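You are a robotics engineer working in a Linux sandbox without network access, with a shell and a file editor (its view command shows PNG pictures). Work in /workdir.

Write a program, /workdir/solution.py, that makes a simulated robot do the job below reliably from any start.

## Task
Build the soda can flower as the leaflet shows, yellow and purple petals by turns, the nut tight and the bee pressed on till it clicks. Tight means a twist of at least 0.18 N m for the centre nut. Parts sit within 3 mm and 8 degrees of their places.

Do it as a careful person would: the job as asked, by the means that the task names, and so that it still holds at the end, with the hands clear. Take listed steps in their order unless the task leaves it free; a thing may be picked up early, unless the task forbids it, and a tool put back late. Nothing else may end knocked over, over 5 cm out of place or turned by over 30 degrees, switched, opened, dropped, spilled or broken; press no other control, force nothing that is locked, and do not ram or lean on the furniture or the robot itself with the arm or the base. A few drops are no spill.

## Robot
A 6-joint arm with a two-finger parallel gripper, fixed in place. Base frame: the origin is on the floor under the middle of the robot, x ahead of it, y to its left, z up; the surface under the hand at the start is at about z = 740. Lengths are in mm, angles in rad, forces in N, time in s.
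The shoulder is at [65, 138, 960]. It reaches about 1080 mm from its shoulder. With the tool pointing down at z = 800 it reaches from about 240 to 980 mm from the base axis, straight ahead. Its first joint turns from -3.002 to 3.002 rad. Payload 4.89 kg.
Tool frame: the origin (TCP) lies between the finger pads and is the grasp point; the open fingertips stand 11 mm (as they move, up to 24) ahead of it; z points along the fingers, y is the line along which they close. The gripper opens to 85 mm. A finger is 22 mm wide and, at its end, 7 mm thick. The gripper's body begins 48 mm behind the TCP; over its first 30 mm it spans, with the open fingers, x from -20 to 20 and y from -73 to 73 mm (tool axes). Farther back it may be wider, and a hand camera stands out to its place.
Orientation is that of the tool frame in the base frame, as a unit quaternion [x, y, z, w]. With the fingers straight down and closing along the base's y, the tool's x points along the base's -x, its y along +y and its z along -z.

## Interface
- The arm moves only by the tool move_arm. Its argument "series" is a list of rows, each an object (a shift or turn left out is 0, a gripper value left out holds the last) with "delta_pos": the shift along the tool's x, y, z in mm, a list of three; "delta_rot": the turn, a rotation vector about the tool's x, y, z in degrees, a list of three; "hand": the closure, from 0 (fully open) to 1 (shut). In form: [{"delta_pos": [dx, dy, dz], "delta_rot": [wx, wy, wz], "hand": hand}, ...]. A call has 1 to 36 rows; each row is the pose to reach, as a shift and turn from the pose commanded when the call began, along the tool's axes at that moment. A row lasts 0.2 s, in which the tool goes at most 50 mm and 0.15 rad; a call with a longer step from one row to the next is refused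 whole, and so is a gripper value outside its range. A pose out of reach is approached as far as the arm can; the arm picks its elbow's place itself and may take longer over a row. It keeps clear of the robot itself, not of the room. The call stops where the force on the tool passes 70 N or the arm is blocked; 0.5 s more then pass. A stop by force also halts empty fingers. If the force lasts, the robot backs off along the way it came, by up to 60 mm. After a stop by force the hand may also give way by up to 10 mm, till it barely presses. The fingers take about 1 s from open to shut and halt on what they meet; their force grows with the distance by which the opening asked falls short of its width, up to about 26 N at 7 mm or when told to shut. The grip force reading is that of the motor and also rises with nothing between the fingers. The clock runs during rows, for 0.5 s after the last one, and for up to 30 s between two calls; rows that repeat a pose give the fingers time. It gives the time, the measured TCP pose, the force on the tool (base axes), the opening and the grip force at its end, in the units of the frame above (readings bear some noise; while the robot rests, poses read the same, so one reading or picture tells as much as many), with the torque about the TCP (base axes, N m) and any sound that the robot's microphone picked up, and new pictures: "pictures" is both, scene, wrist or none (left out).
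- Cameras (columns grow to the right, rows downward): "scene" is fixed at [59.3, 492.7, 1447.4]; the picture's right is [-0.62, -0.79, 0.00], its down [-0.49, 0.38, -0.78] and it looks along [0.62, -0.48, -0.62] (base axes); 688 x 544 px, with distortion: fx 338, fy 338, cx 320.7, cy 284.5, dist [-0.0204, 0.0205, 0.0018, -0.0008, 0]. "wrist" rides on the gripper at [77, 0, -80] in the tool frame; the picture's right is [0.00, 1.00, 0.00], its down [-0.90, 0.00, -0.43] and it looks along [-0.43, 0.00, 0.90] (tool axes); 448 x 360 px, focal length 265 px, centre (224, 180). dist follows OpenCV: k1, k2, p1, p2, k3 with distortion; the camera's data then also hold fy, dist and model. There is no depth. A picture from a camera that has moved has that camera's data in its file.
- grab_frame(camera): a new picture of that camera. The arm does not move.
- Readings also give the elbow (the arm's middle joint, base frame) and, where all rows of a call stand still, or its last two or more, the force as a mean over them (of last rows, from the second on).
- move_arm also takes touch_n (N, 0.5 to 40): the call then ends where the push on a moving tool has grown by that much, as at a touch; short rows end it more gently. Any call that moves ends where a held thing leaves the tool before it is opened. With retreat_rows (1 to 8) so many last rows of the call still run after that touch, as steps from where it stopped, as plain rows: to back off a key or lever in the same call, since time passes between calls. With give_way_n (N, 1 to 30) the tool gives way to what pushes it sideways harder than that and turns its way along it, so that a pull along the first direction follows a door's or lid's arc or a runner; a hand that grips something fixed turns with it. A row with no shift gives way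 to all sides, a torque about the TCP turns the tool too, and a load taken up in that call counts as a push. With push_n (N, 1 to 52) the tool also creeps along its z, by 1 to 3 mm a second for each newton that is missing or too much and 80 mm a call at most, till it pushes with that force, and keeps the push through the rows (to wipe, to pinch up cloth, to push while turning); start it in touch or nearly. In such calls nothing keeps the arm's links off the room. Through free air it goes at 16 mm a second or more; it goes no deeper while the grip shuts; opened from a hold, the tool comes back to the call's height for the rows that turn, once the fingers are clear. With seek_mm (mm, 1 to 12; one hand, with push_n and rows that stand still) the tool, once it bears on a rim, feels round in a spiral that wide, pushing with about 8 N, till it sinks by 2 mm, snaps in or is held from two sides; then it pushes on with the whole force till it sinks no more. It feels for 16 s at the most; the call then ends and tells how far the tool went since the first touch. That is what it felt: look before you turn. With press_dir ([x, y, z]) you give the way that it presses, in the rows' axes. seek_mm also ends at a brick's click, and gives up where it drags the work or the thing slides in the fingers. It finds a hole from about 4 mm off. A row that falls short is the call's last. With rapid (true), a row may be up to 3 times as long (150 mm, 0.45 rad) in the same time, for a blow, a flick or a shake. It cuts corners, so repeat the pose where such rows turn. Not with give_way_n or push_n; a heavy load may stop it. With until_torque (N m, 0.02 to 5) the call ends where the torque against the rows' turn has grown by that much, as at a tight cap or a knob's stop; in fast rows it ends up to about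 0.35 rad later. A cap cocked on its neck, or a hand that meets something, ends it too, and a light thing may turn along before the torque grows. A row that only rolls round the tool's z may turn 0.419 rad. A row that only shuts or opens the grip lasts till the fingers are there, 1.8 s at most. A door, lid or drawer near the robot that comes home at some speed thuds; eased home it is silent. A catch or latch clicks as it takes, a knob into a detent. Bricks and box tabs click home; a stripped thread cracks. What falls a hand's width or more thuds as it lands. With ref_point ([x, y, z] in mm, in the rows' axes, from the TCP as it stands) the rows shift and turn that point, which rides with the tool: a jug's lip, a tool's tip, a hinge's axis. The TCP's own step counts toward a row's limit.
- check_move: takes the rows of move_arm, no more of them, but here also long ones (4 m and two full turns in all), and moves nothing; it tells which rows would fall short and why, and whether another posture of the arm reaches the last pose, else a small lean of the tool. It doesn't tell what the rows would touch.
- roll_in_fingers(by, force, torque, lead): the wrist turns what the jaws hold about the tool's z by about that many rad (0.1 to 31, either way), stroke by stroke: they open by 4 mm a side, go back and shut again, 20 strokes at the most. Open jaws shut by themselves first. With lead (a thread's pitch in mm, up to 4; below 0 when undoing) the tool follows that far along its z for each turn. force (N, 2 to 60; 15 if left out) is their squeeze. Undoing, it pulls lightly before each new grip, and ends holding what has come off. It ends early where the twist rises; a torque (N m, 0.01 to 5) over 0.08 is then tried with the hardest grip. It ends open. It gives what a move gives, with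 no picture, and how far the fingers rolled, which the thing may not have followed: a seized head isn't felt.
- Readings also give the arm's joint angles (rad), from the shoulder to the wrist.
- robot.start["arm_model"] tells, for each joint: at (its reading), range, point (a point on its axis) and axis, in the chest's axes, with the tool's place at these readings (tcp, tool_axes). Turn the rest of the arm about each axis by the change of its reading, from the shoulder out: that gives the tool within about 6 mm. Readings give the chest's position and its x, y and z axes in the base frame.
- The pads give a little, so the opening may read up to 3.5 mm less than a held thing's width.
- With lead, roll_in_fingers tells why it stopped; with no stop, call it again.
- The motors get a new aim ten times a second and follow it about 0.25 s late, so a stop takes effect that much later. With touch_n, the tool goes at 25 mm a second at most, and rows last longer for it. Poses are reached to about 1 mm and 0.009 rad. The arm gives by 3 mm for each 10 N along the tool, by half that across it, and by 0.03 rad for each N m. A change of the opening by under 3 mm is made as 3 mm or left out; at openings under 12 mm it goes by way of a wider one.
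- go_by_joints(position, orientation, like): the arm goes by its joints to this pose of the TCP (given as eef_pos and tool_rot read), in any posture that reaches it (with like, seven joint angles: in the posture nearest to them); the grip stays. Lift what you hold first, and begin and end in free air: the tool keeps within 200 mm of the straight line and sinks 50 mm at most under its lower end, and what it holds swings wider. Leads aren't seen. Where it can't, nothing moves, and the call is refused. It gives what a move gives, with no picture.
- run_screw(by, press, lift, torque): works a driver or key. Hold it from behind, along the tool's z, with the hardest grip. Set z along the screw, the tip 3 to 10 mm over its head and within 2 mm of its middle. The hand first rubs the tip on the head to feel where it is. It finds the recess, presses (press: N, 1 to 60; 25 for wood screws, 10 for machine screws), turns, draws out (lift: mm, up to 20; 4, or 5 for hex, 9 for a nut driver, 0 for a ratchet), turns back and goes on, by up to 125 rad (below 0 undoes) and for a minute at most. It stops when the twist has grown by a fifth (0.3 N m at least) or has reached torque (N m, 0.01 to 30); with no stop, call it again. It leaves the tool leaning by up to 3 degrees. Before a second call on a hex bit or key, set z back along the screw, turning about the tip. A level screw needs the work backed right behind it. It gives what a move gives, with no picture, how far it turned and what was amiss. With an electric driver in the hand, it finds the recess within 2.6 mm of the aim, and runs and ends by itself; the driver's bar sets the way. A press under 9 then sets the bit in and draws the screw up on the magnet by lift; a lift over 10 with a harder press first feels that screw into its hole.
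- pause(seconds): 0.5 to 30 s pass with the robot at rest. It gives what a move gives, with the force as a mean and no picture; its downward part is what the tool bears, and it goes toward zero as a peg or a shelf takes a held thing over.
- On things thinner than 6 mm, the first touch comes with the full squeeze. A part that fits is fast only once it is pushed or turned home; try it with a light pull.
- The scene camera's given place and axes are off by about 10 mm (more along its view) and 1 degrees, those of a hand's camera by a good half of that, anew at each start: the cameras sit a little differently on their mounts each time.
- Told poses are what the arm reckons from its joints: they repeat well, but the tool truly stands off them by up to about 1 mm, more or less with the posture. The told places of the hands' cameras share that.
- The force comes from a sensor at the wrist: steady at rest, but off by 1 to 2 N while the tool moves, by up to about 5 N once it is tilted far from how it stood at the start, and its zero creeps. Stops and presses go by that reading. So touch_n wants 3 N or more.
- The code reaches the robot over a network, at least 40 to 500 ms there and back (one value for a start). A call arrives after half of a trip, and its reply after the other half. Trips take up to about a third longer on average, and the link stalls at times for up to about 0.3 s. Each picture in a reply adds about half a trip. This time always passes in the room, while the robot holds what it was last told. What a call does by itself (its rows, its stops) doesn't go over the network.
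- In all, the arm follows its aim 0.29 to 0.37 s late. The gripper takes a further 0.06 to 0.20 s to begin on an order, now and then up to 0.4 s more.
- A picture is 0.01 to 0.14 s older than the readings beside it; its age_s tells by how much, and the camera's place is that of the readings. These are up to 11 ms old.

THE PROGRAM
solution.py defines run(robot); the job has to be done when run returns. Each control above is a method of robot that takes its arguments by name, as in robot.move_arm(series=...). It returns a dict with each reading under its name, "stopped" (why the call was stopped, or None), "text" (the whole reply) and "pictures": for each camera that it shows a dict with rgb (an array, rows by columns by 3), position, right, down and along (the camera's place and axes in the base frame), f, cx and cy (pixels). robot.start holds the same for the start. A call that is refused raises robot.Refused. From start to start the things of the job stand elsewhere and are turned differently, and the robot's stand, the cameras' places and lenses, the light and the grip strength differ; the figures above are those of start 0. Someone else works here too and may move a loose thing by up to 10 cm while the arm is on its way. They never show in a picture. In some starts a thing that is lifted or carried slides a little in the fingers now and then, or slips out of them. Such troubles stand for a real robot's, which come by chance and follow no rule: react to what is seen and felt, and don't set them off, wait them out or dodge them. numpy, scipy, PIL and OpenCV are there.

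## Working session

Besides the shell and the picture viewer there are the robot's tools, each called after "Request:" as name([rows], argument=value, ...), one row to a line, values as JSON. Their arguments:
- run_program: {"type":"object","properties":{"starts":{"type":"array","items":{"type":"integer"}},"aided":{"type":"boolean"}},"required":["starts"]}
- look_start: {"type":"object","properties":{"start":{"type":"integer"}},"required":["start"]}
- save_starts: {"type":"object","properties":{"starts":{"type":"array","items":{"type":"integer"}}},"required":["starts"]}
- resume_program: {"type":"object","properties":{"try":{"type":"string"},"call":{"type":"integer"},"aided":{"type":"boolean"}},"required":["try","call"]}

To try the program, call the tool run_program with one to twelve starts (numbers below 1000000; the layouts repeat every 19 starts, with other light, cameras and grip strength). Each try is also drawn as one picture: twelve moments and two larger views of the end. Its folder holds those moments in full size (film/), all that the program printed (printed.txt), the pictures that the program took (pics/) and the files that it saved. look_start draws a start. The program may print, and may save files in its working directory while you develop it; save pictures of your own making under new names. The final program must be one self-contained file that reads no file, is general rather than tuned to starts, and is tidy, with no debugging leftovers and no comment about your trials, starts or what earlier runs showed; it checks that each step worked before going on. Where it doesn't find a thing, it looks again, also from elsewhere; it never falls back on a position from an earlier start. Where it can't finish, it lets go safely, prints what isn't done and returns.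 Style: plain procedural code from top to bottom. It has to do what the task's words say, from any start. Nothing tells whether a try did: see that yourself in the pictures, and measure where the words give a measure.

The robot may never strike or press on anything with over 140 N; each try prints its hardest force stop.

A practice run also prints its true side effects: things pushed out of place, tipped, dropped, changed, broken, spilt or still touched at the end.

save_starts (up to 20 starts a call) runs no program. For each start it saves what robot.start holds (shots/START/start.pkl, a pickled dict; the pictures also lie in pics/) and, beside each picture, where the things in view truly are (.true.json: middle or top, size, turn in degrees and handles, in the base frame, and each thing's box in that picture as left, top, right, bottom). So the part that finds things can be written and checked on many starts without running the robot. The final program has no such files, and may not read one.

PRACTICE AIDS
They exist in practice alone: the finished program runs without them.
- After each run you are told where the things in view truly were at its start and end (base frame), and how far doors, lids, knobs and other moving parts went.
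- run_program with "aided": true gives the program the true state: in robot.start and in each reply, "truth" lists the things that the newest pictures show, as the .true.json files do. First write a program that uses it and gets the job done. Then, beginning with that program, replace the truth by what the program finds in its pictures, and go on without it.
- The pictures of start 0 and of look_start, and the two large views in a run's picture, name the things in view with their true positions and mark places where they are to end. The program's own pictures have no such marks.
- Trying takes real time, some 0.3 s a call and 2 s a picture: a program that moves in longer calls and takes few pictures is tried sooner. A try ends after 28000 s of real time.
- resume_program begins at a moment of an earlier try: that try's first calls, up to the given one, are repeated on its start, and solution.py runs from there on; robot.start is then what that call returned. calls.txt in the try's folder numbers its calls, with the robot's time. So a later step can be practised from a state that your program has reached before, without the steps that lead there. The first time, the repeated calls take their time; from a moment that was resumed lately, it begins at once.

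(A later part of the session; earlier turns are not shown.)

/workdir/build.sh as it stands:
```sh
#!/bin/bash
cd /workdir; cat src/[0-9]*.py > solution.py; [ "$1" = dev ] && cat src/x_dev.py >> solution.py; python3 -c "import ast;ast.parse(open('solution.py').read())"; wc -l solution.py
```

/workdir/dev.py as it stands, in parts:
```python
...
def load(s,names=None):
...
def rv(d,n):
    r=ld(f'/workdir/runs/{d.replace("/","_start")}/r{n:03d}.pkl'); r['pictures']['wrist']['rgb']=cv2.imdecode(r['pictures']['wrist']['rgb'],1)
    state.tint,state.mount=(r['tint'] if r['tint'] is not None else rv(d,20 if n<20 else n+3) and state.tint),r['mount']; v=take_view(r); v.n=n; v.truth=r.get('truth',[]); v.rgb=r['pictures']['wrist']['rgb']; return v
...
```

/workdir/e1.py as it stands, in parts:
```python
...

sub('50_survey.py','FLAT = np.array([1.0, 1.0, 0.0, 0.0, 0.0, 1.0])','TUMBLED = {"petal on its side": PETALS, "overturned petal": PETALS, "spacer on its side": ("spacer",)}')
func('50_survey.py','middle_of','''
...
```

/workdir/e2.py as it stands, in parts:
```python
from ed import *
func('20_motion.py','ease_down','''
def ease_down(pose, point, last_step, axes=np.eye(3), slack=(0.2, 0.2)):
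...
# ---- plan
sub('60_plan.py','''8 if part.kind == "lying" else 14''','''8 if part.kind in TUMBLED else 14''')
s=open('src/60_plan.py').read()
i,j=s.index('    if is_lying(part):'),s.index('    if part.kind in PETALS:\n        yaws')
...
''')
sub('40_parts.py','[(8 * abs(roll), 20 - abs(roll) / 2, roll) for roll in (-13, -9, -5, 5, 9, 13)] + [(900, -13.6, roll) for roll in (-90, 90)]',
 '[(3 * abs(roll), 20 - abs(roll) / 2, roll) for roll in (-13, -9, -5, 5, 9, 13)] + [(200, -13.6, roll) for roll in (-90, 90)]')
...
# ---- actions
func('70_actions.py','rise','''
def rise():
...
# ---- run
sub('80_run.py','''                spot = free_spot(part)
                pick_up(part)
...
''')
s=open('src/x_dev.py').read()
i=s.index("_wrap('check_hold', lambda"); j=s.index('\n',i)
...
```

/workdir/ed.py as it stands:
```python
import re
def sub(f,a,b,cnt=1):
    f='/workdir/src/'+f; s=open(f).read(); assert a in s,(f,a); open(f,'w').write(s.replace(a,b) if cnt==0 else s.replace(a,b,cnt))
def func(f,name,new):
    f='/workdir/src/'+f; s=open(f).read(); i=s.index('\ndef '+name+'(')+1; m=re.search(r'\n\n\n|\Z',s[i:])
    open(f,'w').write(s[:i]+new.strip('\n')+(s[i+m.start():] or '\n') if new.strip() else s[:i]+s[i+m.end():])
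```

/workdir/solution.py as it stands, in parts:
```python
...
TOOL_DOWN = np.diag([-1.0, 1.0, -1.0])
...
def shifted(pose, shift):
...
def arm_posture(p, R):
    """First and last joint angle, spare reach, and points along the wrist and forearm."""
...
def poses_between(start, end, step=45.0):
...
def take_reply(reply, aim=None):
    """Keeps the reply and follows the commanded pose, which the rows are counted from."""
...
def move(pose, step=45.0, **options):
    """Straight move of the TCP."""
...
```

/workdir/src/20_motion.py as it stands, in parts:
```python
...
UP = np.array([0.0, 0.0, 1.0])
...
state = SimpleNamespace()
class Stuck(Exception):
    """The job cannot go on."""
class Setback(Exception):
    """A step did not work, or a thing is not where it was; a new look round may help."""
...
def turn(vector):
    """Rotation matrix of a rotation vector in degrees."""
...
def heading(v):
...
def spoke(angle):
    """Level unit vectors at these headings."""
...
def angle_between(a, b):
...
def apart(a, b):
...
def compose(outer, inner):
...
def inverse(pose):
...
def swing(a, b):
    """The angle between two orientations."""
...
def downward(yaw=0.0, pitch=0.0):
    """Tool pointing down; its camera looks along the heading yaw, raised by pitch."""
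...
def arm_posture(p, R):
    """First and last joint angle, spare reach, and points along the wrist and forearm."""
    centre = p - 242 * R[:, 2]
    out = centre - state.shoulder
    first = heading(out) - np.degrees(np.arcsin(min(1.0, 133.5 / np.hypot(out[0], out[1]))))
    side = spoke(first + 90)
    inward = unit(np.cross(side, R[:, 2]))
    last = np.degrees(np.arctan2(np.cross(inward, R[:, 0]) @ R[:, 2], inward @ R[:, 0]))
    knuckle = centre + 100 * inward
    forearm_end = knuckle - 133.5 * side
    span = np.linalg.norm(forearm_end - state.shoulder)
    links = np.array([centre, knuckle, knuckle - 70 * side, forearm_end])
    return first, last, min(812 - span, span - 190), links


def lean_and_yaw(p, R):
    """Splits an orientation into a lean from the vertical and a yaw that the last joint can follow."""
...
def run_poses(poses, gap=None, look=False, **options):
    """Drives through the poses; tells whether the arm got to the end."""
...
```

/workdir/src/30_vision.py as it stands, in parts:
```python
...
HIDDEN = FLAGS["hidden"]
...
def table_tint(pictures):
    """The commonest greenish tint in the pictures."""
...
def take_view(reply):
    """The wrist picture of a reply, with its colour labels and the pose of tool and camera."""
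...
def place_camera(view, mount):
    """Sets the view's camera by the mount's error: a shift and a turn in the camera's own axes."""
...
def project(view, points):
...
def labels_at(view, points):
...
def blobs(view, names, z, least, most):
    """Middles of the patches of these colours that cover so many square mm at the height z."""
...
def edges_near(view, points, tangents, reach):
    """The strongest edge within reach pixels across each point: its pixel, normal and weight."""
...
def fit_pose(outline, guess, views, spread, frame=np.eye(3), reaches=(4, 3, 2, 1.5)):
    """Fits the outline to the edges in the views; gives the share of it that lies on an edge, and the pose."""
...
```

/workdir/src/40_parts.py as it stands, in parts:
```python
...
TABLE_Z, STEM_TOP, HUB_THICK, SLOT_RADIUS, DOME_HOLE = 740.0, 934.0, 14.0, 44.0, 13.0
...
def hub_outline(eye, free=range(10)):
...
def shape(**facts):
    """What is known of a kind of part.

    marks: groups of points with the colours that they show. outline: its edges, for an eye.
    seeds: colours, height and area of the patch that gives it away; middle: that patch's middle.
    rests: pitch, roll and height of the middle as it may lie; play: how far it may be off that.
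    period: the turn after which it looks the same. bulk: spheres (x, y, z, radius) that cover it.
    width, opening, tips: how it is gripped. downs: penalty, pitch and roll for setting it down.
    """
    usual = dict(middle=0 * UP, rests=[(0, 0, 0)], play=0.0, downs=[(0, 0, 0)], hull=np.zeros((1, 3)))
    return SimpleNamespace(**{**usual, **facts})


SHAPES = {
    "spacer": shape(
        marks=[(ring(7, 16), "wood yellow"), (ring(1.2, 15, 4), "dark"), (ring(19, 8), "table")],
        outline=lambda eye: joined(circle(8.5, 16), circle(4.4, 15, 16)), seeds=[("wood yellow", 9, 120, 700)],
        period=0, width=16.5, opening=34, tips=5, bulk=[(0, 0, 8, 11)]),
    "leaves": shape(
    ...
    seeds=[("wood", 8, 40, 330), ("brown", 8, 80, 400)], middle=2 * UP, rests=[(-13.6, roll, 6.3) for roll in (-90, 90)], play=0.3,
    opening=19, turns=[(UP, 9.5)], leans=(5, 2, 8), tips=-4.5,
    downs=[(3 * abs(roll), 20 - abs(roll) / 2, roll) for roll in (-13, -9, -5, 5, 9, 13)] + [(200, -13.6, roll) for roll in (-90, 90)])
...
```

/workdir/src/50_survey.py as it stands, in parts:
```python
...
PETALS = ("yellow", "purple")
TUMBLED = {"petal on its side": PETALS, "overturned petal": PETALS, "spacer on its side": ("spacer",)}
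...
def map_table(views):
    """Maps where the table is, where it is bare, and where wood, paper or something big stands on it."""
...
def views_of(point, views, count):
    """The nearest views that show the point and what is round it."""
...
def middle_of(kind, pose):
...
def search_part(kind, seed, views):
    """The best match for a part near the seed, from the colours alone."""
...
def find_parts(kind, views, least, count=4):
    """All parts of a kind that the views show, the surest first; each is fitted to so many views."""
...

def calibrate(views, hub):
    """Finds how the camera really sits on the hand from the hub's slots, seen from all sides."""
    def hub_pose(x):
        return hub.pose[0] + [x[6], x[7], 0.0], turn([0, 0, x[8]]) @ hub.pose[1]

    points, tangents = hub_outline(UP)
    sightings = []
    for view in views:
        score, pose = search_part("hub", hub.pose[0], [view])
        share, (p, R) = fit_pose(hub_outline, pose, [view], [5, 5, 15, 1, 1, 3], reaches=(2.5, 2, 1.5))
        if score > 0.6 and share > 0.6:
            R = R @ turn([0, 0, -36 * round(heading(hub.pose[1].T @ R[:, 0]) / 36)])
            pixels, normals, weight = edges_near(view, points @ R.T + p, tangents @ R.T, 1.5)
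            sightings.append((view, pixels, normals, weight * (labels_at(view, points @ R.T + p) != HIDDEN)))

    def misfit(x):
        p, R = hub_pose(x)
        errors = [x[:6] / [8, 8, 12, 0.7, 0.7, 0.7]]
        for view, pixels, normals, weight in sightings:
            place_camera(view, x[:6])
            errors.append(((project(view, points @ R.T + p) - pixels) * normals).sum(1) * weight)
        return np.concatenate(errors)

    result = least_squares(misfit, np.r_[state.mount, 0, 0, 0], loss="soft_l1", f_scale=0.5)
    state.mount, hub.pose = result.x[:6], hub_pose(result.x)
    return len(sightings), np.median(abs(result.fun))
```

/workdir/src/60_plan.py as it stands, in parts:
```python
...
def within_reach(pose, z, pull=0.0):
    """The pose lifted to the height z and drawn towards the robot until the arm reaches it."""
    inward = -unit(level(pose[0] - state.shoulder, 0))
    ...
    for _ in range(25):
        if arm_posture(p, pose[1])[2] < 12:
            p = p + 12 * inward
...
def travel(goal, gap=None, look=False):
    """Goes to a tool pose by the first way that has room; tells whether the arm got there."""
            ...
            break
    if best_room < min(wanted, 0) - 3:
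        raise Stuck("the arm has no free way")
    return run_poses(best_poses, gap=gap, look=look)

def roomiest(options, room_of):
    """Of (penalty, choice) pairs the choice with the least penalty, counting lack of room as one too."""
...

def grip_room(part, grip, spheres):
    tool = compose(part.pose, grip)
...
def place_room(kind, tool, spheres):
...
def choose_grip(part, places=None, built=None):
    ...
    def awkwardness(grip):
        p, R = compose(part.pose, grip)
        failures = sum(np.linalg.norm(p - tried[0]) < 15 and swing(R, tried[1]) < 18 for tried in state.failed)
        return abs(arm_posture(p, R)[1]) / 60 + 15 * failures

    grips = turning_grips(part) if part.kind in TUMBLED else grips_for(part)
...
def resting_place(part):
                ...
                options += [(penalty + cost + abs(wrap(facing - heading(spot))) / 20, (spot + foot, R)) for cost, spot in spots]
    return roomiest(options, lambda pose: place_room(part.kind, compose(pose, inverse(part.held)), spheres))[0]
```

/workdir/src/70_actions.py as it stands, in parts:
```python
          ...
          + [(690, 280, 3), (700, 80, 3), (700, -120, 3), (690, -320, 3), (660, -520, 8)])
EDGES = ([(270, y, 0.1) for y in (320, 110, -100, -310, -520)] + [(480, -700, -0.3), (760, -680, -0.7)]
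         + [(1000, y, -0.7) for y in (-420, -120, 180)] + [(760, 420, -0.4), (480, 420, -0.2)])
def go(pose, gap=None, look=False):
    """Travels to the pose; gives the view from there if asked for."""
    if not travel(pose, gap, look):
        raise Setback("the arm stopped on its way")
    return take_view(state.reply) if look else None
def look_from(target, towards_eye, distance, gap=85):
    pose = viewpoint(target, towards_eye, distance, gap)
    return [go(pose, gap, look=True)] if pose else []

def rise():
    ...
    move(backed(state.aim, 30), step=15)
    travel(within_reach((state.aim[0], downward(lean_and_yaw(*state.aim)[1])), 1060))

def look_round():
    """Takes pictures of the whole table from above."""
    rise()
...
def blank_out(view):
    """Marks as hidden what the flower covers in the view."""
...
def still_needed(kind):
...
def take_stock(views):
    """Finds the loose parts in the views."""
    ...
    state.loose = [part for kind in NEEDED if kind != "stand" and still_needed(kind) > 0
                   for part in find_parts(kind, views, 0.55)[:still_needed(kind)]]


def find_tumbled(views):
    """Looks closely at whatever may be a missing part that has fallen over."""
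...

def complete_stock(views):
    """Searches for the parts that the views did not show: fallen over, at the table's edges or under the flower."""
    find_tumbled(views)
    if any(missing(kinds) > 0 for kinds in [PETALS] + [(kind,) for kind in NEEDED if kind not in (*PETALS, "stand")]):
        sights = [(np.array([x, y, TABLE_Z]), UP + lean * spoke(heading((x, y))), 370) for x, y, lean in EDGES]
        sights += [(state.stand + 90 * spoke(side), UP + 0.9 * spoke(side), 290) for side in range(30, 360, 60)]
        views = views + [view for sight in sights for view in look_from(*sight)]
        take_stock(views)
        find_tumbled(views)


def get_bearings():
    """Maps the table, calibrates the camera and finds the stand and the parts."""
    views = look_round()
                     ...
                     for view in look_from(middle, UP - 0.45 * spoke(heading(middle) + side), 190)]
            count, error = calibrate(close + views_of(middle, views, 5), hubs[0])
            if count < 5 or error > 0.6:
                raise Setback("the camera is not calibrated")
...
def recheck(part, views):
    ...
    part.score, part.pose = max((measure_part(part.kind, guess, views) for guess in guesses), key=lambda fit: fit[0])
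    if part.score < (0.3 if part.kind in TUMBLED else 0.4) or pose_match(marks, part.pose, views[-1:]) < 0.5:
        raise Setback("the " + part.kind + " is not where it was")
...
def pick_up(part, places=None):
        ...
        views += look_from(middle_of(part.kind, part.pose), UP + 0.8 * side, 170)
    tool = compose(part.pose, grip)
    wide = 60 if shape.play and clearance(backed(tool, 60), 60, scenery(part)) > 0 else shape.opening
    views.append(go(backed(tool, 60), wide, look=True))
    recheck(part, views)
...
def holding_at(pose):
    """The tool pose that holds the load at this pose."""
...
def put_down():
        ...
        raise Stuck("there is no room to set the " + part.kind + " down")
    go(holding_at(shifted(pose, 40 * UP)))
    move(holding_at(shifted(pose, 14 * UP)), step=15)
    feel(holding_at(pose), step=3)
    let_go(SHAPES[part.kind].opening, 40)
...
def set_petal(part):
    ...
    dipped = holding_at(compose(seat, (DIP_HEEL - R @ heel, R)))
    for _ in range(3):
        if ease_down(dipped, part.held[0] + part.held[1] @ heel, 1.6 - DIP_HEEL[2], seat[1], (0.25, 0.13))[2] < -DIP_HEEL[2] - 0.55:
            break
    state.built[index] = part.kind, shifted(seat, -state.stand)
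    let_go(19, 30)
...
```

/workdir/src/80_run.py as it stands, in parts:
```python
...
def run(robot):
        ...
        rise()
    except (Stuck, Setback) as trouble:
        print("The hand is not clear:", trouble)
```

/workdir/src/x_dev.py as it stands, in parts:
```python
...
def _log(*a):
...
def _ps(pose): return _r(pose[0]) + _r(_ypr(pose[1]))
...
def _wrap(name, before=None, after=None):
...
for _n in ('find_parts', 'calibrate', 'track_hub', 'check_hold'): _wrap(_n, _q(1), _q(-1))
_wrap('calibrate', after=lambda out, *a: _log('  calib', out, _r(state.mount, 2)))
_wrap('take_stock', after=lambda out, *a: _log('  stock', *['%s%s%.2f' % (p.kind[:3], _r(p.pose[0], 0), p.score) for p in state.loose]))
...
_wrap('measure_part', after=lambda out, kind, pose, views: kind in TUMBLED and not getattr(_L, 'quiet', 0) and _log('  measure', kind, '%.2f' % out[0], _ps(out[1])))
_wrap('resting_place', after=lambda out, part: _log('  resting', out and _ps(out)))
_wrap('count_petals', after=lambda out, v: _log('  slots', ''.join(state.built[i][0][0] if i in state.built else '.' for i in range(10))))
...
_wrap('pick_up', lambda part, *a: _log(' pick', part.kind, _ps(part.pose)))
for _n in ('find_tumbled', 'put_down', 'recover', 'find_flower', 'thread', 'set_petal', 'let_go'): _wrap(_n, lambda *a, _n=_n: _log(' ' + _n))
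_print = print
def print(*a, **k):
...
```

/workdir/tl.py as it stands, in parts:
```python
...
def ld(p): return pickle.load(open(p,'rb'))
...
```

View /workdir/v/a.png

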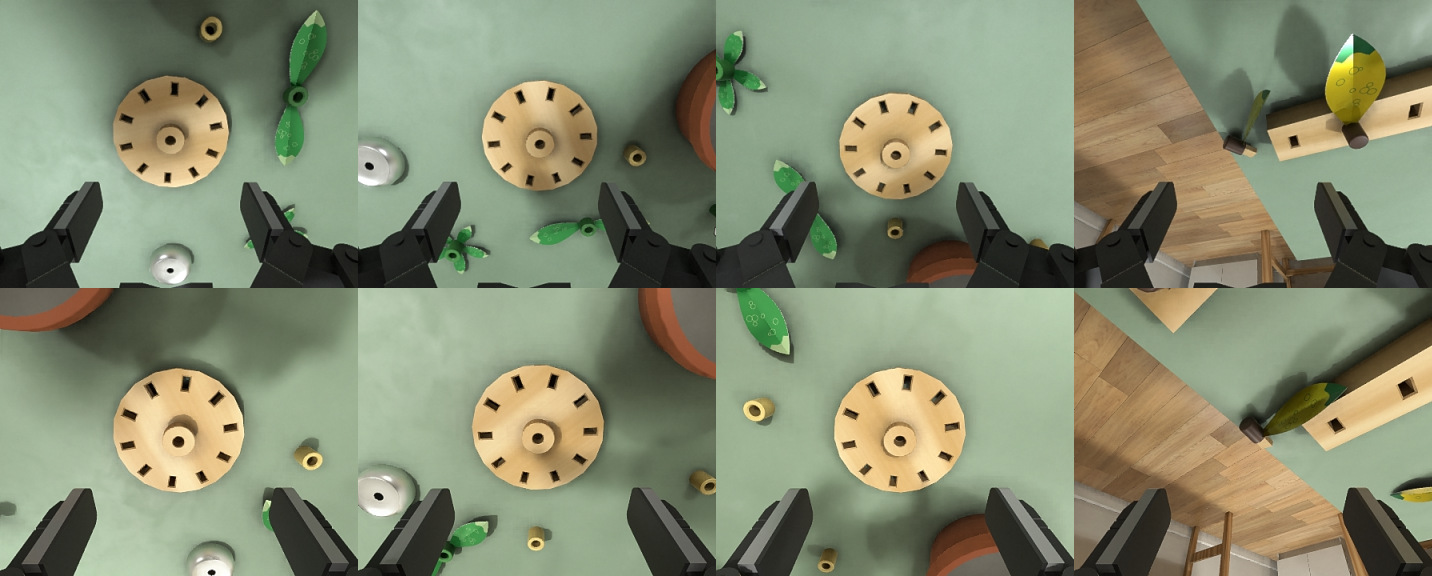

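```bash
cd /workdir && python3 - <<'E'
from ed import *
func('50_survey.py','calibrate','''
def calibrate(views, hub):
    """Finds how the camera really sits on the hand from the hub's slots; gives the views that showed them, and the misfit."""
    def hub_pose(x):
        return hub.pose[0] + [x[6], x[7], 0.0], turn([0, 0, x[8]]) @ hub.pose[1]

    points, tangents = hub_outline(UP)
    sightings = []
    for view in views:
        place_camera(view, state.mount)
        seeds = [hub.pose[0]] + [seed for seed in blobs(view, "wood white", TABLE_Z + 12, 6500, 15000) if apart(seed, hub.pose[0]) < 40]
        score, pose = max((search_part("hub", seed, [view]) for seed in seeds), key=lambda fit: fit[0])
        share, (p, R) = fit_pose(hub_outline, pose, [view], [5, 5, 15, 1, 1, 3], reaches=(4, 2.5, 2, 1.5))
        if score > 0.5 and share > 0.6:
            R = R @ turn([0, 0, -36 * round(heading(hub.pose[1].T @ R[:, 0]) / 36)])
            pixels, normals, weight = edges_near(view, points @ R.T + p, tangents @ R.T, 1.5)
            sightings.append((view, pixels, normals, weight * (labels_at(view, points @ R.T + p) != HIDDEN)))

    def misfit(x):
        p, R = hub_pose(x)
        errors = [x[:6] / [8, 8, 12, 0.7, 0.7, 0.7]]
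        for view, pixels, normals, weight in sightings:
            place_camera(view, x[:6])
            errors.append(((project(view, points @ R.T + p) - pixels) * normals).sum(1) * weight)
        return np.concatenate(errors)

    result = least_squares(misfit, np.r_[state.mount, 0, 0, 0], loss="soft_l1", f_scale=0.5)
    state.mount, hub.pose = result.x[:6], hub_pose(result.x)
    return [sighting[0] for sighting in sightings], np.median(abs(result.fun))
''')
sub('70_actions.py','''            count, error = calibrate(close + views_of(middle, views, 5), hubs[0])
            if count < 5 or error > 0.6:''','''            for _ in range(3):
                used, error = calibrate(close + views_of(middle, views, 5), hubs[0])
            yaws = [heading(view.R[:, 0]) for view in used]
            if len(used) < 5 or error > 0.6 or np.linalg.norm(spoke(np.array(yaws)).mean(0)) > 0.92:''')
sub('x_dev.py',"_log('  calib', out, ","_log('  calib', len(out[0]), round(out[1], 2), ")
E
cat > t40.py <<'E'
from dev import *
import os
state.shoulder=np.array([60,0,960.])
for d in sys.argv[1:]:
    d=d[5:].replace('_start','/'); P=f'runs/{d.replace("/","_start")}'
    ns=[n for n in range(1,24) if os.path.exists(f'{P}/r{n:03d}.pkl')][:18]
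    R=[ld(f'{P}/r{n:03d}.pkl') for n in ns]
    for r in R: r['pictures']['wrist']['rgb']=cv2.imdecode(r['pictures']['wrist']['rgb'],1)
    state.tint=table_tint([r['pictures']['wrist']['rgb'] for r in R[:10]]); state.mount=np.zeros(6)
    V=[take_view(r) for r in R]; V,C=V[:15],V[15:]
    map_table(V); hub=find_parts('hub',V,0.3,1)[0]; print(d,end=' ')
    for k in range(3):
        used,e=calibrate(C+views_of(hub.pose[0]+14*UP,V,5),hub); print(len(used),'%.2f'%e,end=' ')
    T=[t for r in R for t in r['truth'] if 'hub' in t['name']][-1]
    print(state.mount.round(1),(hub.pose[0]-T['centre'])[:2].round(1),'%.2f'%np.linalg.norm(spoke(np.array([heading(v.R[:,0]) for v in used])).mean(0)))
E
python3 t40.py runs/033* runs/022* > /tmp/o1 & python3 t40.py runs/023* runs/025*; wait; cat /tmp/o1
```

```text
023/20 8 0.14 8 0.14 8 0.14 [ 2.4 -2.6  5.5  0.4 -0.7  0.5] [-0.1  0.1] 0.74
023/21 8 0.19 8 0.19 8 0.19 [ 2.  -1.2  3.  -0.2  0.3 -0.4] [0.1 0.4] 0.73
023/22 5 0.10 8 0.16 8 0.15 [ 2.1  6.3 24.4  0.  -0.1  0. ] [0.6 0.5] 0.78
023/24 8 0.17 8 0.16 8 0.16 [ 2.6 -0.4  1.5 -0.6  0.1  0.8] [-0.9 -1.2] 0.74
023/26 7 0.17 7 0.17 7 0.17 [ 0.8  3.6 10.6 -0.   0.2 -0.5] [ 0.8 -0.6] 0.69
023/29 8 0.14 8 0.14 8 0.14 [ 2.8  4.2 11.   0.   0.  -0.4] [ 0.  -0.6] 0.74
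023/31 8 0.12 8 0.12 8 0.12 [ -1.1  -1.6 -13.7   0.2  -0.    0.6] [-0.5 -0.2] 0.74
023/32 7 0.19 7 0.19 7 0.19 [  2.7  -1.1 -12.1  -0.5   0.3   0.3] [ 0.2 -0. ] 0.71
023/34 8 0.16 8 0.15 8 0.15 [11.  -0.5  6.5  0.3 -0.2  0. ] [0.1 0.2] 0.74
023/36 8 0.25 8 0.25 8 0.25 [-1.2 -3.9  9.5 -0.9 -0.8  0. ] [-1.7 -1. ] 0.74
023/44 8 0.16 8 0.16 8 0.16 [ 5.5 -2.6  1.6 -0.   0.5 -0. ] [-0.8 -0. ] 0.73
023/46 7 0.13 7 0.13 7 0.13 [ 1.   0.4  6.6 -0.3 -0.1  0. ] [-0.6 -0.2] 0.69
025/4 8 0.13 8 0.13 8 0.13 [ 3.2  1.  -0.7 -0.2 -0.2 -0.2] [-0.1  0.5] 0.73
025/44 8 0.15 8 0.15 8 0.15 [ 5.3 -2.6  1.5  0.   0.5 -0. ] [-1.  -0.1] 0.73
025/46 7 0.14 7 0.13 7 0.13 [ 0.9  0.5  6.5 -0.3 -0.1 -0. ] [-0.6 -0.3] 0.69
025/8 7 0.14 7 0.14 7 0.14 [-2.3  0.3  0.9 -0.2 -0.   0. ] [-0.5  0.3] 0.69
033/11 5 0.13 5 0.13 5 0.13 [ 6.1  1.2  0.7  0.1 -0.   0.1] [-0.4 -0.2] 0.53
033/14 8 0.16 8 0.16 8 0.16 [  4.3   0.1 -13.5  -0.    0.3  -0.3] [-0.4  0.2] 0.79
033/18 7 0.12 7 0.12 7 0.12 [ 3.8  3.1 -3.9 -0.4 -0.1  0. ] [-0.7 -0.4] 0.69
033/9 7 0.18 8 0.19 8 0.19 [-1.4 -2.4 12.1  0.3  0.   0.4] [ 0.  -0.5] 0.73
022/0 8 0.15 8 0.15 8 0.15 [-3.4  0.7  3.5 -0.1 -0.  -0.3] [ 0.5 -0.4] 0.74
022/1 8 0.13 8 0.13 8 0.13 [-0.3 -3.9  1.5 -0.   0.  -0.3] [-0.1  1. ] 0.74
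022/10 8 0.12 8 0.12 8 0.12 [-2.9  3.8 -4.4 -0.   0.1 -0.3] [-0.3  0.4] 0.74
022/12 8 0.17 8 0.17 8 0.17 [-5.5 -2.6 -9.5  0.1  0.2  0.5] [-0.2 -0.7] 0.74
022/13 8 0.15 8 0.15 8 0.15 [-0.5  2.4 11.9 -0.3 -0.4  0. ] [-0.6  0.6] 0.74
022/15 8 0.19 8 0.21 8 0.21 [ 8.3 -2.2  5.7 -0.   0.4  0.3] [ 0.1 -0.3] 0.74
022/16 8 0.16 8 0.16 8 0.16 [ 0.7 -2.4  0.5  0.   0.1 -0.6] [-0.8 -0.4] 0.73
022/2 8 0.17 8 0.17 8 0.17 [-4.2 -4.   6.2  0.1 -0.5 -0.5] [-0.9 -0.7] 0.73
022/3 8 0.15 8 0.15 8 0.14 [  1.2   0.5 -11.2   0.    0.3  -0.2] [0.2 0.4] 0.79
022/4 8 0.15 8 0.15 8 0.15 [ 3.   1.  -0.6 -0.2 -0.2 -0.2] [-0.1  0.5] 0.72
022/6 8 0.15 8 0.15 8 0.15 [ 2.3 -5.3 -4.6 -0.5 -0.3  0.6] [-0.6  0.2] 0.73
022/8 7 0.12 7 0.12 7 0.12 [-2.4  0.2  0.7 -0.2 -0.  -0. ] [-0.6  0.3] 0.69
```

```bash
cd /workdir && python3 - <<'E'
from ed import *
sub('70_actions.py','len(used) < 5','len(used) < 4')
E
./build.sh; cat >> solution.py <<'E'
def run(robot):
    state.robot, state.shoulder, state.load = robot, np.array(robot.start["chest position"]) + [60, 0, 0], None
    take_reply(robot.start)
    def chk(name, corners):
        p0, R0 = state.aim
        poses = [pose for a, b in zip([state.aim] + corners, corners) for pose in poses_between(a, b)]
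        poses = poses[::-1][::max(1, -(-len(poses) // 30))][::-1]
        rows = [{"delta_pos": (R0.T @ (p - p0)).tolist(), "delta_rot": Rotation.from_matrix(R0.T @ R).as_rotvec(degrees=True).tolist()} for p, R in poses]
        try:
            r = robot.check_move(series=rows); print(name, len(rows), np.round(arm_posture(*poses[-1])[:3]), {k: v for k, v in r.items() if k not in ('text', 'pictures')} if name == 'a' else '', r['text'][:420])
        except robot.Refused as e: print(name, 'refused', e)
    def E(p, e): return np.array(p, float), Rotation.from_euler('ZYX', e, degrees=True).as_matrix() @ TOOL_DOWN
    up = shifted(state.aim, 70 * UP)
    chk('a', [up, E((555, -515, 880), (93, 64, 39))])
    chk('b', [up, E((555, -515, 880), (93, 64, 39)), E((550, -530, 790), (100, 62, 46))])
    chk('c', [up, E((414, 277, 880), (-165, 70, 62))])
    chk('d', [shifted(state.aim, 200 * UP), E((269, 110, 1006), (-160, 18, 0)), E((269, -100, 1006), (160, 18, 0))])
    print(robot.start['arm_model'])
    r = take_reply(state.robot.move_arm(series=[{}]))
    for c in ([up, E((568.8, -451, 882), (76, 75, 23)), E((555, -515, 880), (93, 64, 39))]):
        print(move(c)); print(state.reply['text'][:600])
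E
```

```text
1602 solution.py
```

Request:
resume_program(try="033_start11", call=32)

```text
start 11: the program ran to its end; ended at 102 s after 8 calls; force stops 0; side effects: flower purple0 is still touched; picture: runs/034_start11/film.png
truly, at the start (base frame, mm): stem stand middle [476.0, -98.0, 837.0], turned -86.0 degrees; bamboo spacer middle [523.0, -305.0, 748.0], turned 121.0 degrees; collar with leaves middle [751.0, -436.0, 747.0], turned 118.0 degrees; bamboo spacer middle [504.0, -420.0, 748.0], turned 87.0 degrees; collar with leaves middle [669.0, -110.0, 747.0], turned 94.0 degrees; bamboo spacer middle [603.0, -252.0, 748.0], turned -10.0 degrees; five-pointed calyx middle [708.0, -564.0, 748.0], turned -95.0 degrees; slotted hub middle [374.0, -452.0, 753.0], turned -83.0 degrees; can bottom dome middle [718.0, -254.0, 748.0], turned 142.0 degrees; yellow petal middle [529.0, 250.0, 743.0], turned -170.0 degrees; yellow petal middle [580.0, 141.0, 761.0], turned -15.0 degrees; yellow petal middle [569.0, 100.0, 761.0], turned -15.0 degrees; yellow petal middle [371.0, 145.0, 743.0], turned 51.0 degrees; yellow petal middle [546.0, 19.0, 761.0], turned -15.0 degrees; purple petal middle [690.0, 266.0, 754.0], turned 180.0 degrees; purple petal middle [706.0, 204.0, 761.0], turned 6.0 degrees
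truly, at the end (base frame, mm): stem stand middle [476.0, -98.0, 837.0], turned -86.0 degrees; bamboo spacer middle [523.0, -305.0, 748.0], turned 121.0 degrees; collar with leaves middle [751.0, -436.0, 747.0], turned 118.0 degrees; bamboo spacer middle [504.0, -420.0, 748.0], turned 87.0 degrees; collar with leaves middle [669.0, -110.0, 747.0], turned 94.0 degrees; bamboo spacer middle [603.0, -252.0, 748.0], turned -10.0 degrees; five-pointed calyx middle [708.0, -564.0, 748.0], turned -95.0 degrees; slotted hub middle [374.0, -452.0, 753.0], turned -83.0 degrees; can bottom dome middle [718.0, -254.0, 748.0], turned 142.0 degrees; yellow petal middle [529.0, 250.0, 743.0], turned -170.0 degrees; yellow petal middle [580.0, 141.0, 761.0], turned -15.0 degrees; yellow petal middle [569.0, 100.0, 761.0], turned -15.0 degrees; yellow petal middle [371.0, 145.0, 743.0], turned 51.0 degrees; yellow petal middle [546.0, 19.0, 761.0], turned -15.0 degrees; purple petal middle [587.0, -475.0, 861.0], turned -22.0 degrees; purple petal middle [706.0, 204.0, 761.0], turned 6.0 degrees
 its end (1 is at the shoulder); short by 5.0 mm and 1.693 rad; another posture of the arm reaches the last pose)
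d 24 [-86. 115.  74.]  would fall short: row 20, 21, 22, 23, 24 (row 20: the arm would meet the robot's body; short by 4.0 mm and 0.017 rad; another posture of the arm reaches the last pose)
{'at': [-1.12399, 0.01466, 0.0, 1.89176, 1.90677, 1.57115, -1.12434], 'range': [[-2.96706, 2.96706], [-1.65806, 1.95477], [0.0, 0.0], [0.03491, 2.86234], [-1.15192, 4.76475], [-2.96706, 2.96706], [-3.05433, 3.05433]], 'point': [[60.0, 0.0, 0.0], [184.5, 59.6, 0.0], [184.5, 59.6, 0.0], [69.0, -2.6, 425.0], [228.9, -336.4, 295.8], [343.5, -281.5, 295.8], [386.7, -371.7, 195.8]], 'axis': [[0.0, 0.0, 1.0], [0.9018, 0.4321, 0.0], [0.0, 0.0, 0.0], [0.9018, 0.4321, 0.0], [-0.9018, -0.4321, 0.0], [-0.4321, 0.9018, -0.0002], [-0.0002, -0.0003, -1.0]], 'slides': [False, False, False, False, False, False, False], 'tcp': [386.6, -371.8, 53.8], 'tool_axes': [[-1.0, -0.0004, 0.0002], [-0.0004, 1.0, -0.0003], [-0.0002, -0.0003, -1.0]]}
True
time_s: 94.3
eef_pos: [720.4, 287.3, 882.0]
tool_rot: [0.71, 0.702, -0.04, 0.039]
wrist_force: [0.1, 0.0, 0.1]
wrist_torque: [-0.01, 0.01, 0.0]
finger_gap: 12.7
gripper_force: 34.5
joint angles: [0.26, 0.672, 0.0, 1.337, 1.979, 1.679, 1.845]
elbow: [313.9, 75.0, 1291.9]
joints allow a turn about the tool's z of: [1.222, -4.887]
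chest position: [-0.0, 0.0, 959.9]
chest axes: [[1.0, 0.0, 0.0], [0.0, 1.0, 0.0], [0.0, 0.0, 1.0]]
True
time_s: 101.2
eef_pos: [569.9, -450.7, 885.1]
tool_rot: [-0.382, 0.686, -0.244, -0.569]
wrist_force: [0.3, -1.0, -0.7]
wrist_torque: [-0.04, 0.06, -0.06]
finger_gap: 12.7
gripper_force: 34.3
joint angles: [-0.576, 0.834, 0.0, 1.501, 2.007, 2.892, -1.335]
elbow: [328.0, -164.9, 1245.9]
joints allow a turn about the tool's z of: [2.094, 0.0]
chest position: [-0.0, 0.0, 959.9]
chest axes: [[1.0, -0.0001, 0.0], [0.0001, 1.0, 0.0], [0.0, 0.0, 1.0]]
False
time_s: 102.1
eef_pos: [569.8, -451.0, 884.9]
tool_rot: [-0.382, 0.686, -0.244, -0.569]
wrist_force: [0.0, -0.8, -0.6]
wrist_torque: [-0.04, 0.04, -0.02]
finger_gap: 12.7
gripper_force: 34.6
joint angles: [-0.576, 0.834, 0.0, 1.501, 2.009, 2.892, -1.337]
elbow: [328.1, -165.9, 1245.1]
out of reach, approached as far as the arm can: row 1 (row 1: the arm would meet the robot's body; short by 22.0 mm and 0.07 rad)
joints allow a turn about the tool's z of: [2.094, 0.0]
chest position: [-0.0, 0.0, 959.9]
chest axes: [[1.0, 0.0, 0.0], [0.0, 1.0, 0.0], [0.0, 0.0, 1.0]]
```

```bash
cd /workdir && head -4 runs/034_start11/printed.txt | cut -c1-600; grep -h "r[0-9]*.pkl" /dev/null; python3 - <<'E'
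from dev import *
state.shoulder=np.array([60,0,960.])
# joint 4 from the model, against the readings
import os
rows=[]
for f in sorted(glob.glob('runs/033_start1[48]/r*.pkl')):
    r=ld(f); p=np.array(r['eef_pos']); R=Rotation.from_quat(r['tool_rot']).as_matrix(); j=np.degrees(r['joint angles'])
    first,last,spare,links=arm_posture(p,R); side=spoke(first+90)
    rows.append([*p,*j[[0,1,3,4,5,6]],first,angle_between(R[:,2],side),last,np.hypot(*links[0][:2]),spare])
rows=np.array(rows); np.set_printoptions(suppress=True,linewidth=200,precision=0)
print(rows[np.argsort(rows[:,-2])[:6]]); print(rows[np.argsort(rows[:,6])[[0,1,-2,-1]]])
E
```

```text
a 16 [ -39. -106.  202.] {'stopped': None, 'every row is in reach': ''} every row is in reach
b 17 [ -40. -111.  190.]  would fall short: row 17 (row 17: the arm would meet the robot's body; short by 36.0 mm and 0.035 rad; no clear posture reaches the last pose from here; it does with the tool turned by [0.017, -0.122, 0.227] rad about the base axes)
c 22 [ 51. -61. 219.]  would fall short: row 18, 19, 20, 21, 22 (row 18: joint 6 at its end (1 is at the shoulder); short by 5.0 mm and 1.693 rad; another posture of the arm reaches the last pose)
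d 24 [-86. 115.  74.]  would fall short: row 20, 21, 22, 23, 24 (row 20: the arm would meet the robot's body; short by 4.0 mm and 0.017 rad; another posture of the arm reaches the last pose)
[[ 270.   30. 1006.  -63.  -76.  141.   72.   74.  113.  -62.   74.  114.  200.   81.]
 [ 269.   31. 1007.  -63.  -76.  141.   72.   74.  113.  -62.   74.  114.  200.   82.]
 [ 269.   31. 1006.  -62.  -76.  141.   72.   74.  114.  -62.   74.  115.  200.   81.]
 [ 270.   28. 1006.  -63.  -76.  141.   72.   74.  113.  -62.   74.  114.  200.   81.]
 [ 269.  110. 1006.  -25.  -66.  144.   91.   77.  137.  -24.   77.  137.  216.   64.]
 [ 270.  110. 1006.  -24.  -66.  144.   91.   77.  137.  -24.   78.  138.  216.   63.]]
[[ 297. -568. 1000.  -77.   36.   61.   68.   98.  -15.  -77.   98.  -15.  763.  109.]
 [ 269.   31. 1007.  -63.  -76.  141.   72.   74.  113.  -62.   74.  114.  200.   82.]
 [ 503.   59.  820.  -19.   10.  141.  161.   74.  -57.  -19.   74.  -57.  445.   83.]
 [ 428.  386.  816.   27.   20.  129.  165.   80.  -32.   27.   80.  -32.  506.  160.]]
```

```bash
cd /workdir && cat > e3.py <<'E'
from ed import *
sub('20_motion.py','''    return first, last, min(812 - span, span - 190), links''','''    folded = min(span, np.hypot(out[0], out[1])) < 190 or abs(R[:, 2] @ side) > 0.87
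    return first, last, -np.inf if folded else 812 - span, links''')
sub('20_motion.py','"""First and last joint angle, spare reach, and points along the wrist and forearm."""','"""First and last joint angle, spare reach (none if the arm would meet itself), and points along the wrist and forearm."""')
sub('60_plan.py','        if arm_posture(p, pose[1])[2] < 12:','        if -np.inf < arm_posture(p, pose[1])[2] < 12:')
sub('60_plan.py','''    if best_room < min(wanted, 0) - 3:
        raise Stuck("the arm has no free way")
    return run_poses(best_poses, gap=gap, look=look)''','''    return best_room > min(wanted, 0) - 3 and run_poses(best_poses, gap=gap, look=look)''')
sub('60_plan.py','''        p, R = compose(part.pose, grip)
        failures = sum(np.linalg.norm(p - tried[0]) < 15 and swing(R, tried[1]) < 18 for tried in state.failed)
        return abs(arm_posture(p, R)[1]) / 60 + 15 * failures
''','''        tool = compose(part.pose, grip)
        return abs(arm_posture(*tool)[1]) / 60 + 15 * failures_near(tool, 15)
''')
sub('60_plan.py','''def grip_room(''','''def failures_near(pose, distance):
    return sum(np.linalg.norm(pose[0] - tried[0]) < distance and swing(pose[1], tried[1]) < 25 for tried in state.failed)


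def grip_room(''')
sub('60_plan.py','''    return roomiest(options, lambda pose: place_room(part.kind, compose(pose, inverse(part.held)), spheres))[0]''',
'''    return roomiest(options, lambda pose: -1 if failures_near(pose, 120) else place_room(part.kind, compose(pose, inverse(part.held)), spheres))[0]''')
sub('70_actions.py','''    go(holding_at(shifted(pose, 40 * UP)))
    move(holding_at(shifted(pose, 14 * UP)), step=15)
''','''    state.failed.append(pose)
    go(holding_at(shifted(pose, 40 * UP)))
    go(holding_at(shifted(pose, 14 * UP)))
    state.failed.pop()
''')
sub('70_actions.py','''    return [go(pose, gap, look=True)] if pose else []''','''    return [take_view(state.reply)] if pose and travel(pose, gap, look=True) else []''')
sub('70_actions.py','''    travel(within_reach((state.aim[0], downward(lean_and_yaw(*state.aim)[1])), 1060))''','''    if not travel(within_reach((state.aim[0], downward(lean_and_yaw(*state.aim)[1])), 1060)):
        move(within_reach(state.aim, 1060), step=20)''')
sub('70_actions.py','raise Setback("the arm stopped on its way")','raise Setback("the arm found no way through")')
func('70_actions.py','missing','''
def is_missing(kind):
    """Whether a part that could be of this kind is neither built in nor known to lie on the table."""
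    def short_of(kinds):
        return sum(map(still_needed, kinds)) > sum(part.kind in kinds or TUMBLED.get(part.kind) == kinds for part in state.loose)

    return kind != "stand" and short_of(TUMBLED.get(kind, (kind,))) and (kind not in PETALS or short_of(PETALS))
''')
func('70_actions.py','find_tumbled','''
def is_new(part):
    return all(apart(a, b) > 16 for other in state.loose
               for a, b in [(part.pose[0], other.pose[0]), (middle_of(part.kind, part.pose), middle_of(other.kind, other.pose))])


def look_closer(views):
    """Looks closely at whatever may be a missing part, upright or fallen over."""
    def candidates(views, least):
        parts = [part for kind in filter(is_missing, SHAPES) for part in find_parts(kind, views, least * SHAPES[kind].sure)]
        return sorted(filter(is_new, parts), key=lambda part: -part.score / SHAPES[part.kind].sure)

    for likely in candidates(views, 0.6)[:8]:
        if is_missing(likely.kind) and is_new(likely):
            middle, away = middle_of(likely.kind, likely.pose), heading(likely.pose[1][:, 2])
            close = [blank_out(view) for side in (-35, 35) for view in look_from(middle, UP + 0.7 * spoke(away + side), 180)]
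            state.loose += [part for part in candidates(close, 1) if apart(middle_of(part.kind, part.pose), middle) < 50][:1]
''')
func('70_actions.py','complete_stock','''
def complete_stock(views):
    """Searches for the parts that the views did not show: fallen over, at the table's edges or under the flower."""
    look_closer(views)
    if any(map(is_missing, SHAPES)):
        sights = [(np.array([x, y, TABLE_Z]), UP + lean * spoke(heading((x, y))), 370) for x, y, lean in EDGES]
        sights += [(state.stand + 90 * spoke(side), UP + 0.9 * spoke(side), 290) for side in range(30, 360, 60)]
        views = views + [view for sight in sights for view in look_from(*sight)]
        take_stock(views)
        look_closer(views)
''')
sub('70_actions.py','find_parts(kind, views, 0.55)[:still_needed(kind)]','find_parts(kind, views, SHAPES[kind].sure)[:still_needed(kind)]')
sub('70_actions.py','(0.3 if part.kind in TUMBLED else 0.4)','SHAPES[part.kind].sure * 0.72')
sub('70_actions.py','(270, y, 0.1)','(270, y, 0.3)')
sub('40_parts.py','usual = dict(middle=0 * UP,','usual = dict(sure=0.55, middle=0 * UP,')
sub('40_parts.py','''    seeds: colours, height and area''','''    sure: the least score that counts as a match.
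    seeds: colours, height and area''')
sub('40_parts.py','''    opening=19, turns=[(UP, 9.5)], leans=(5, 2, 8), tips=-4.5,''','''    sure=0.35, opening=19, turns=[(UP, 9.5)], leans=(5, 2, 8), tips=-5.2,''')
sub('x_dev.py',"'find_tumbled'","'look_closer'")
sub('x_dev.py',"_wrap('resting_place'","""_wrap('look_closer', after=lambda out, v: _log('  closer', *['%s%s%.2f' % (p.kind, _ps(p.pose), p.score) for p in state.loose if p.kind in TUMBLED], 'missing', list(filter(is_missing, SHAPES))))
_wrap('resting_place'""")
sub('80_run.py','''    except (Stuck, Setback) as trouble:
        print("The hand is not clear:", trouble)''','''    except (Stuck, Setback) as trouble:
        print("The hand is not free:", trouble)''')
E
python3 e3.py && ./build.sh dev && cat > t41.py <<'E'
from dev import *
F=pickle.load(open('found.pkl','rb'))
for d,ns,m in [('033/14',(21,23),[4.3,0.1,-13.5,0,0.3,-0.3]),('033/9',(21,23),[-1.4,-2.4,12.1,.3,0,.4]),('033/11',(21,22),None),('033/18',(21,23),None),('033/14',(56,57),[4.3,0.1,-13.5,0,0.3,-0.3])]:
    s=int(d[4:]); V=load(s); map_table(V)
    C=[rv(d,n) for n in ns]
    if m: [place_camera(v,np.array(m)) for v in C]
    print(d,[(k[:9],'%.2f'%p.score,p.pose[0].round(1).tolist(),round(heading(p.pose[1][:,0]))) for k in (*TUMBLED,'spacer') for p in find_parts(k,C,0.2)[:2]])
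E
python3 t41.py
```

```text
1693 solution.py
033/14 [('petal on ', '0.47', [566.2, 384.4, 746.4], -50), ('spacer on', '0.24', [594.0, 348.7, 748.5], 136)]
033/9 [('petal on ', '0.59', [536.7, 239.9, 746.6], -94), ('spacer on', '0.54', [627.1, 215.5, 748.5], 85)]
033/11 [('petal on ', '0.68', [720.6, 263.4, 746.3], 179)]
033/18 [('petal on ', '0.89', [803.1, 349.6, 746.8], 137), ('petal on ', '0.23', [786.8, 205.1, 745.6], 91), ('overturne', '0.31', [694.2, 456.4, 756.1], -91)]
033/14 [('spacer on', '0.54', [511.0, 83.3, 748.4], 50), ('spacer on', '0.37', [519.9, -18.1, 748.4], 82), ('spacer', '0.97', [531.0, -20.3, 739.9], 0), ('spacer', '0.91', [518.4, 76.4, 740.0], 0)]
```

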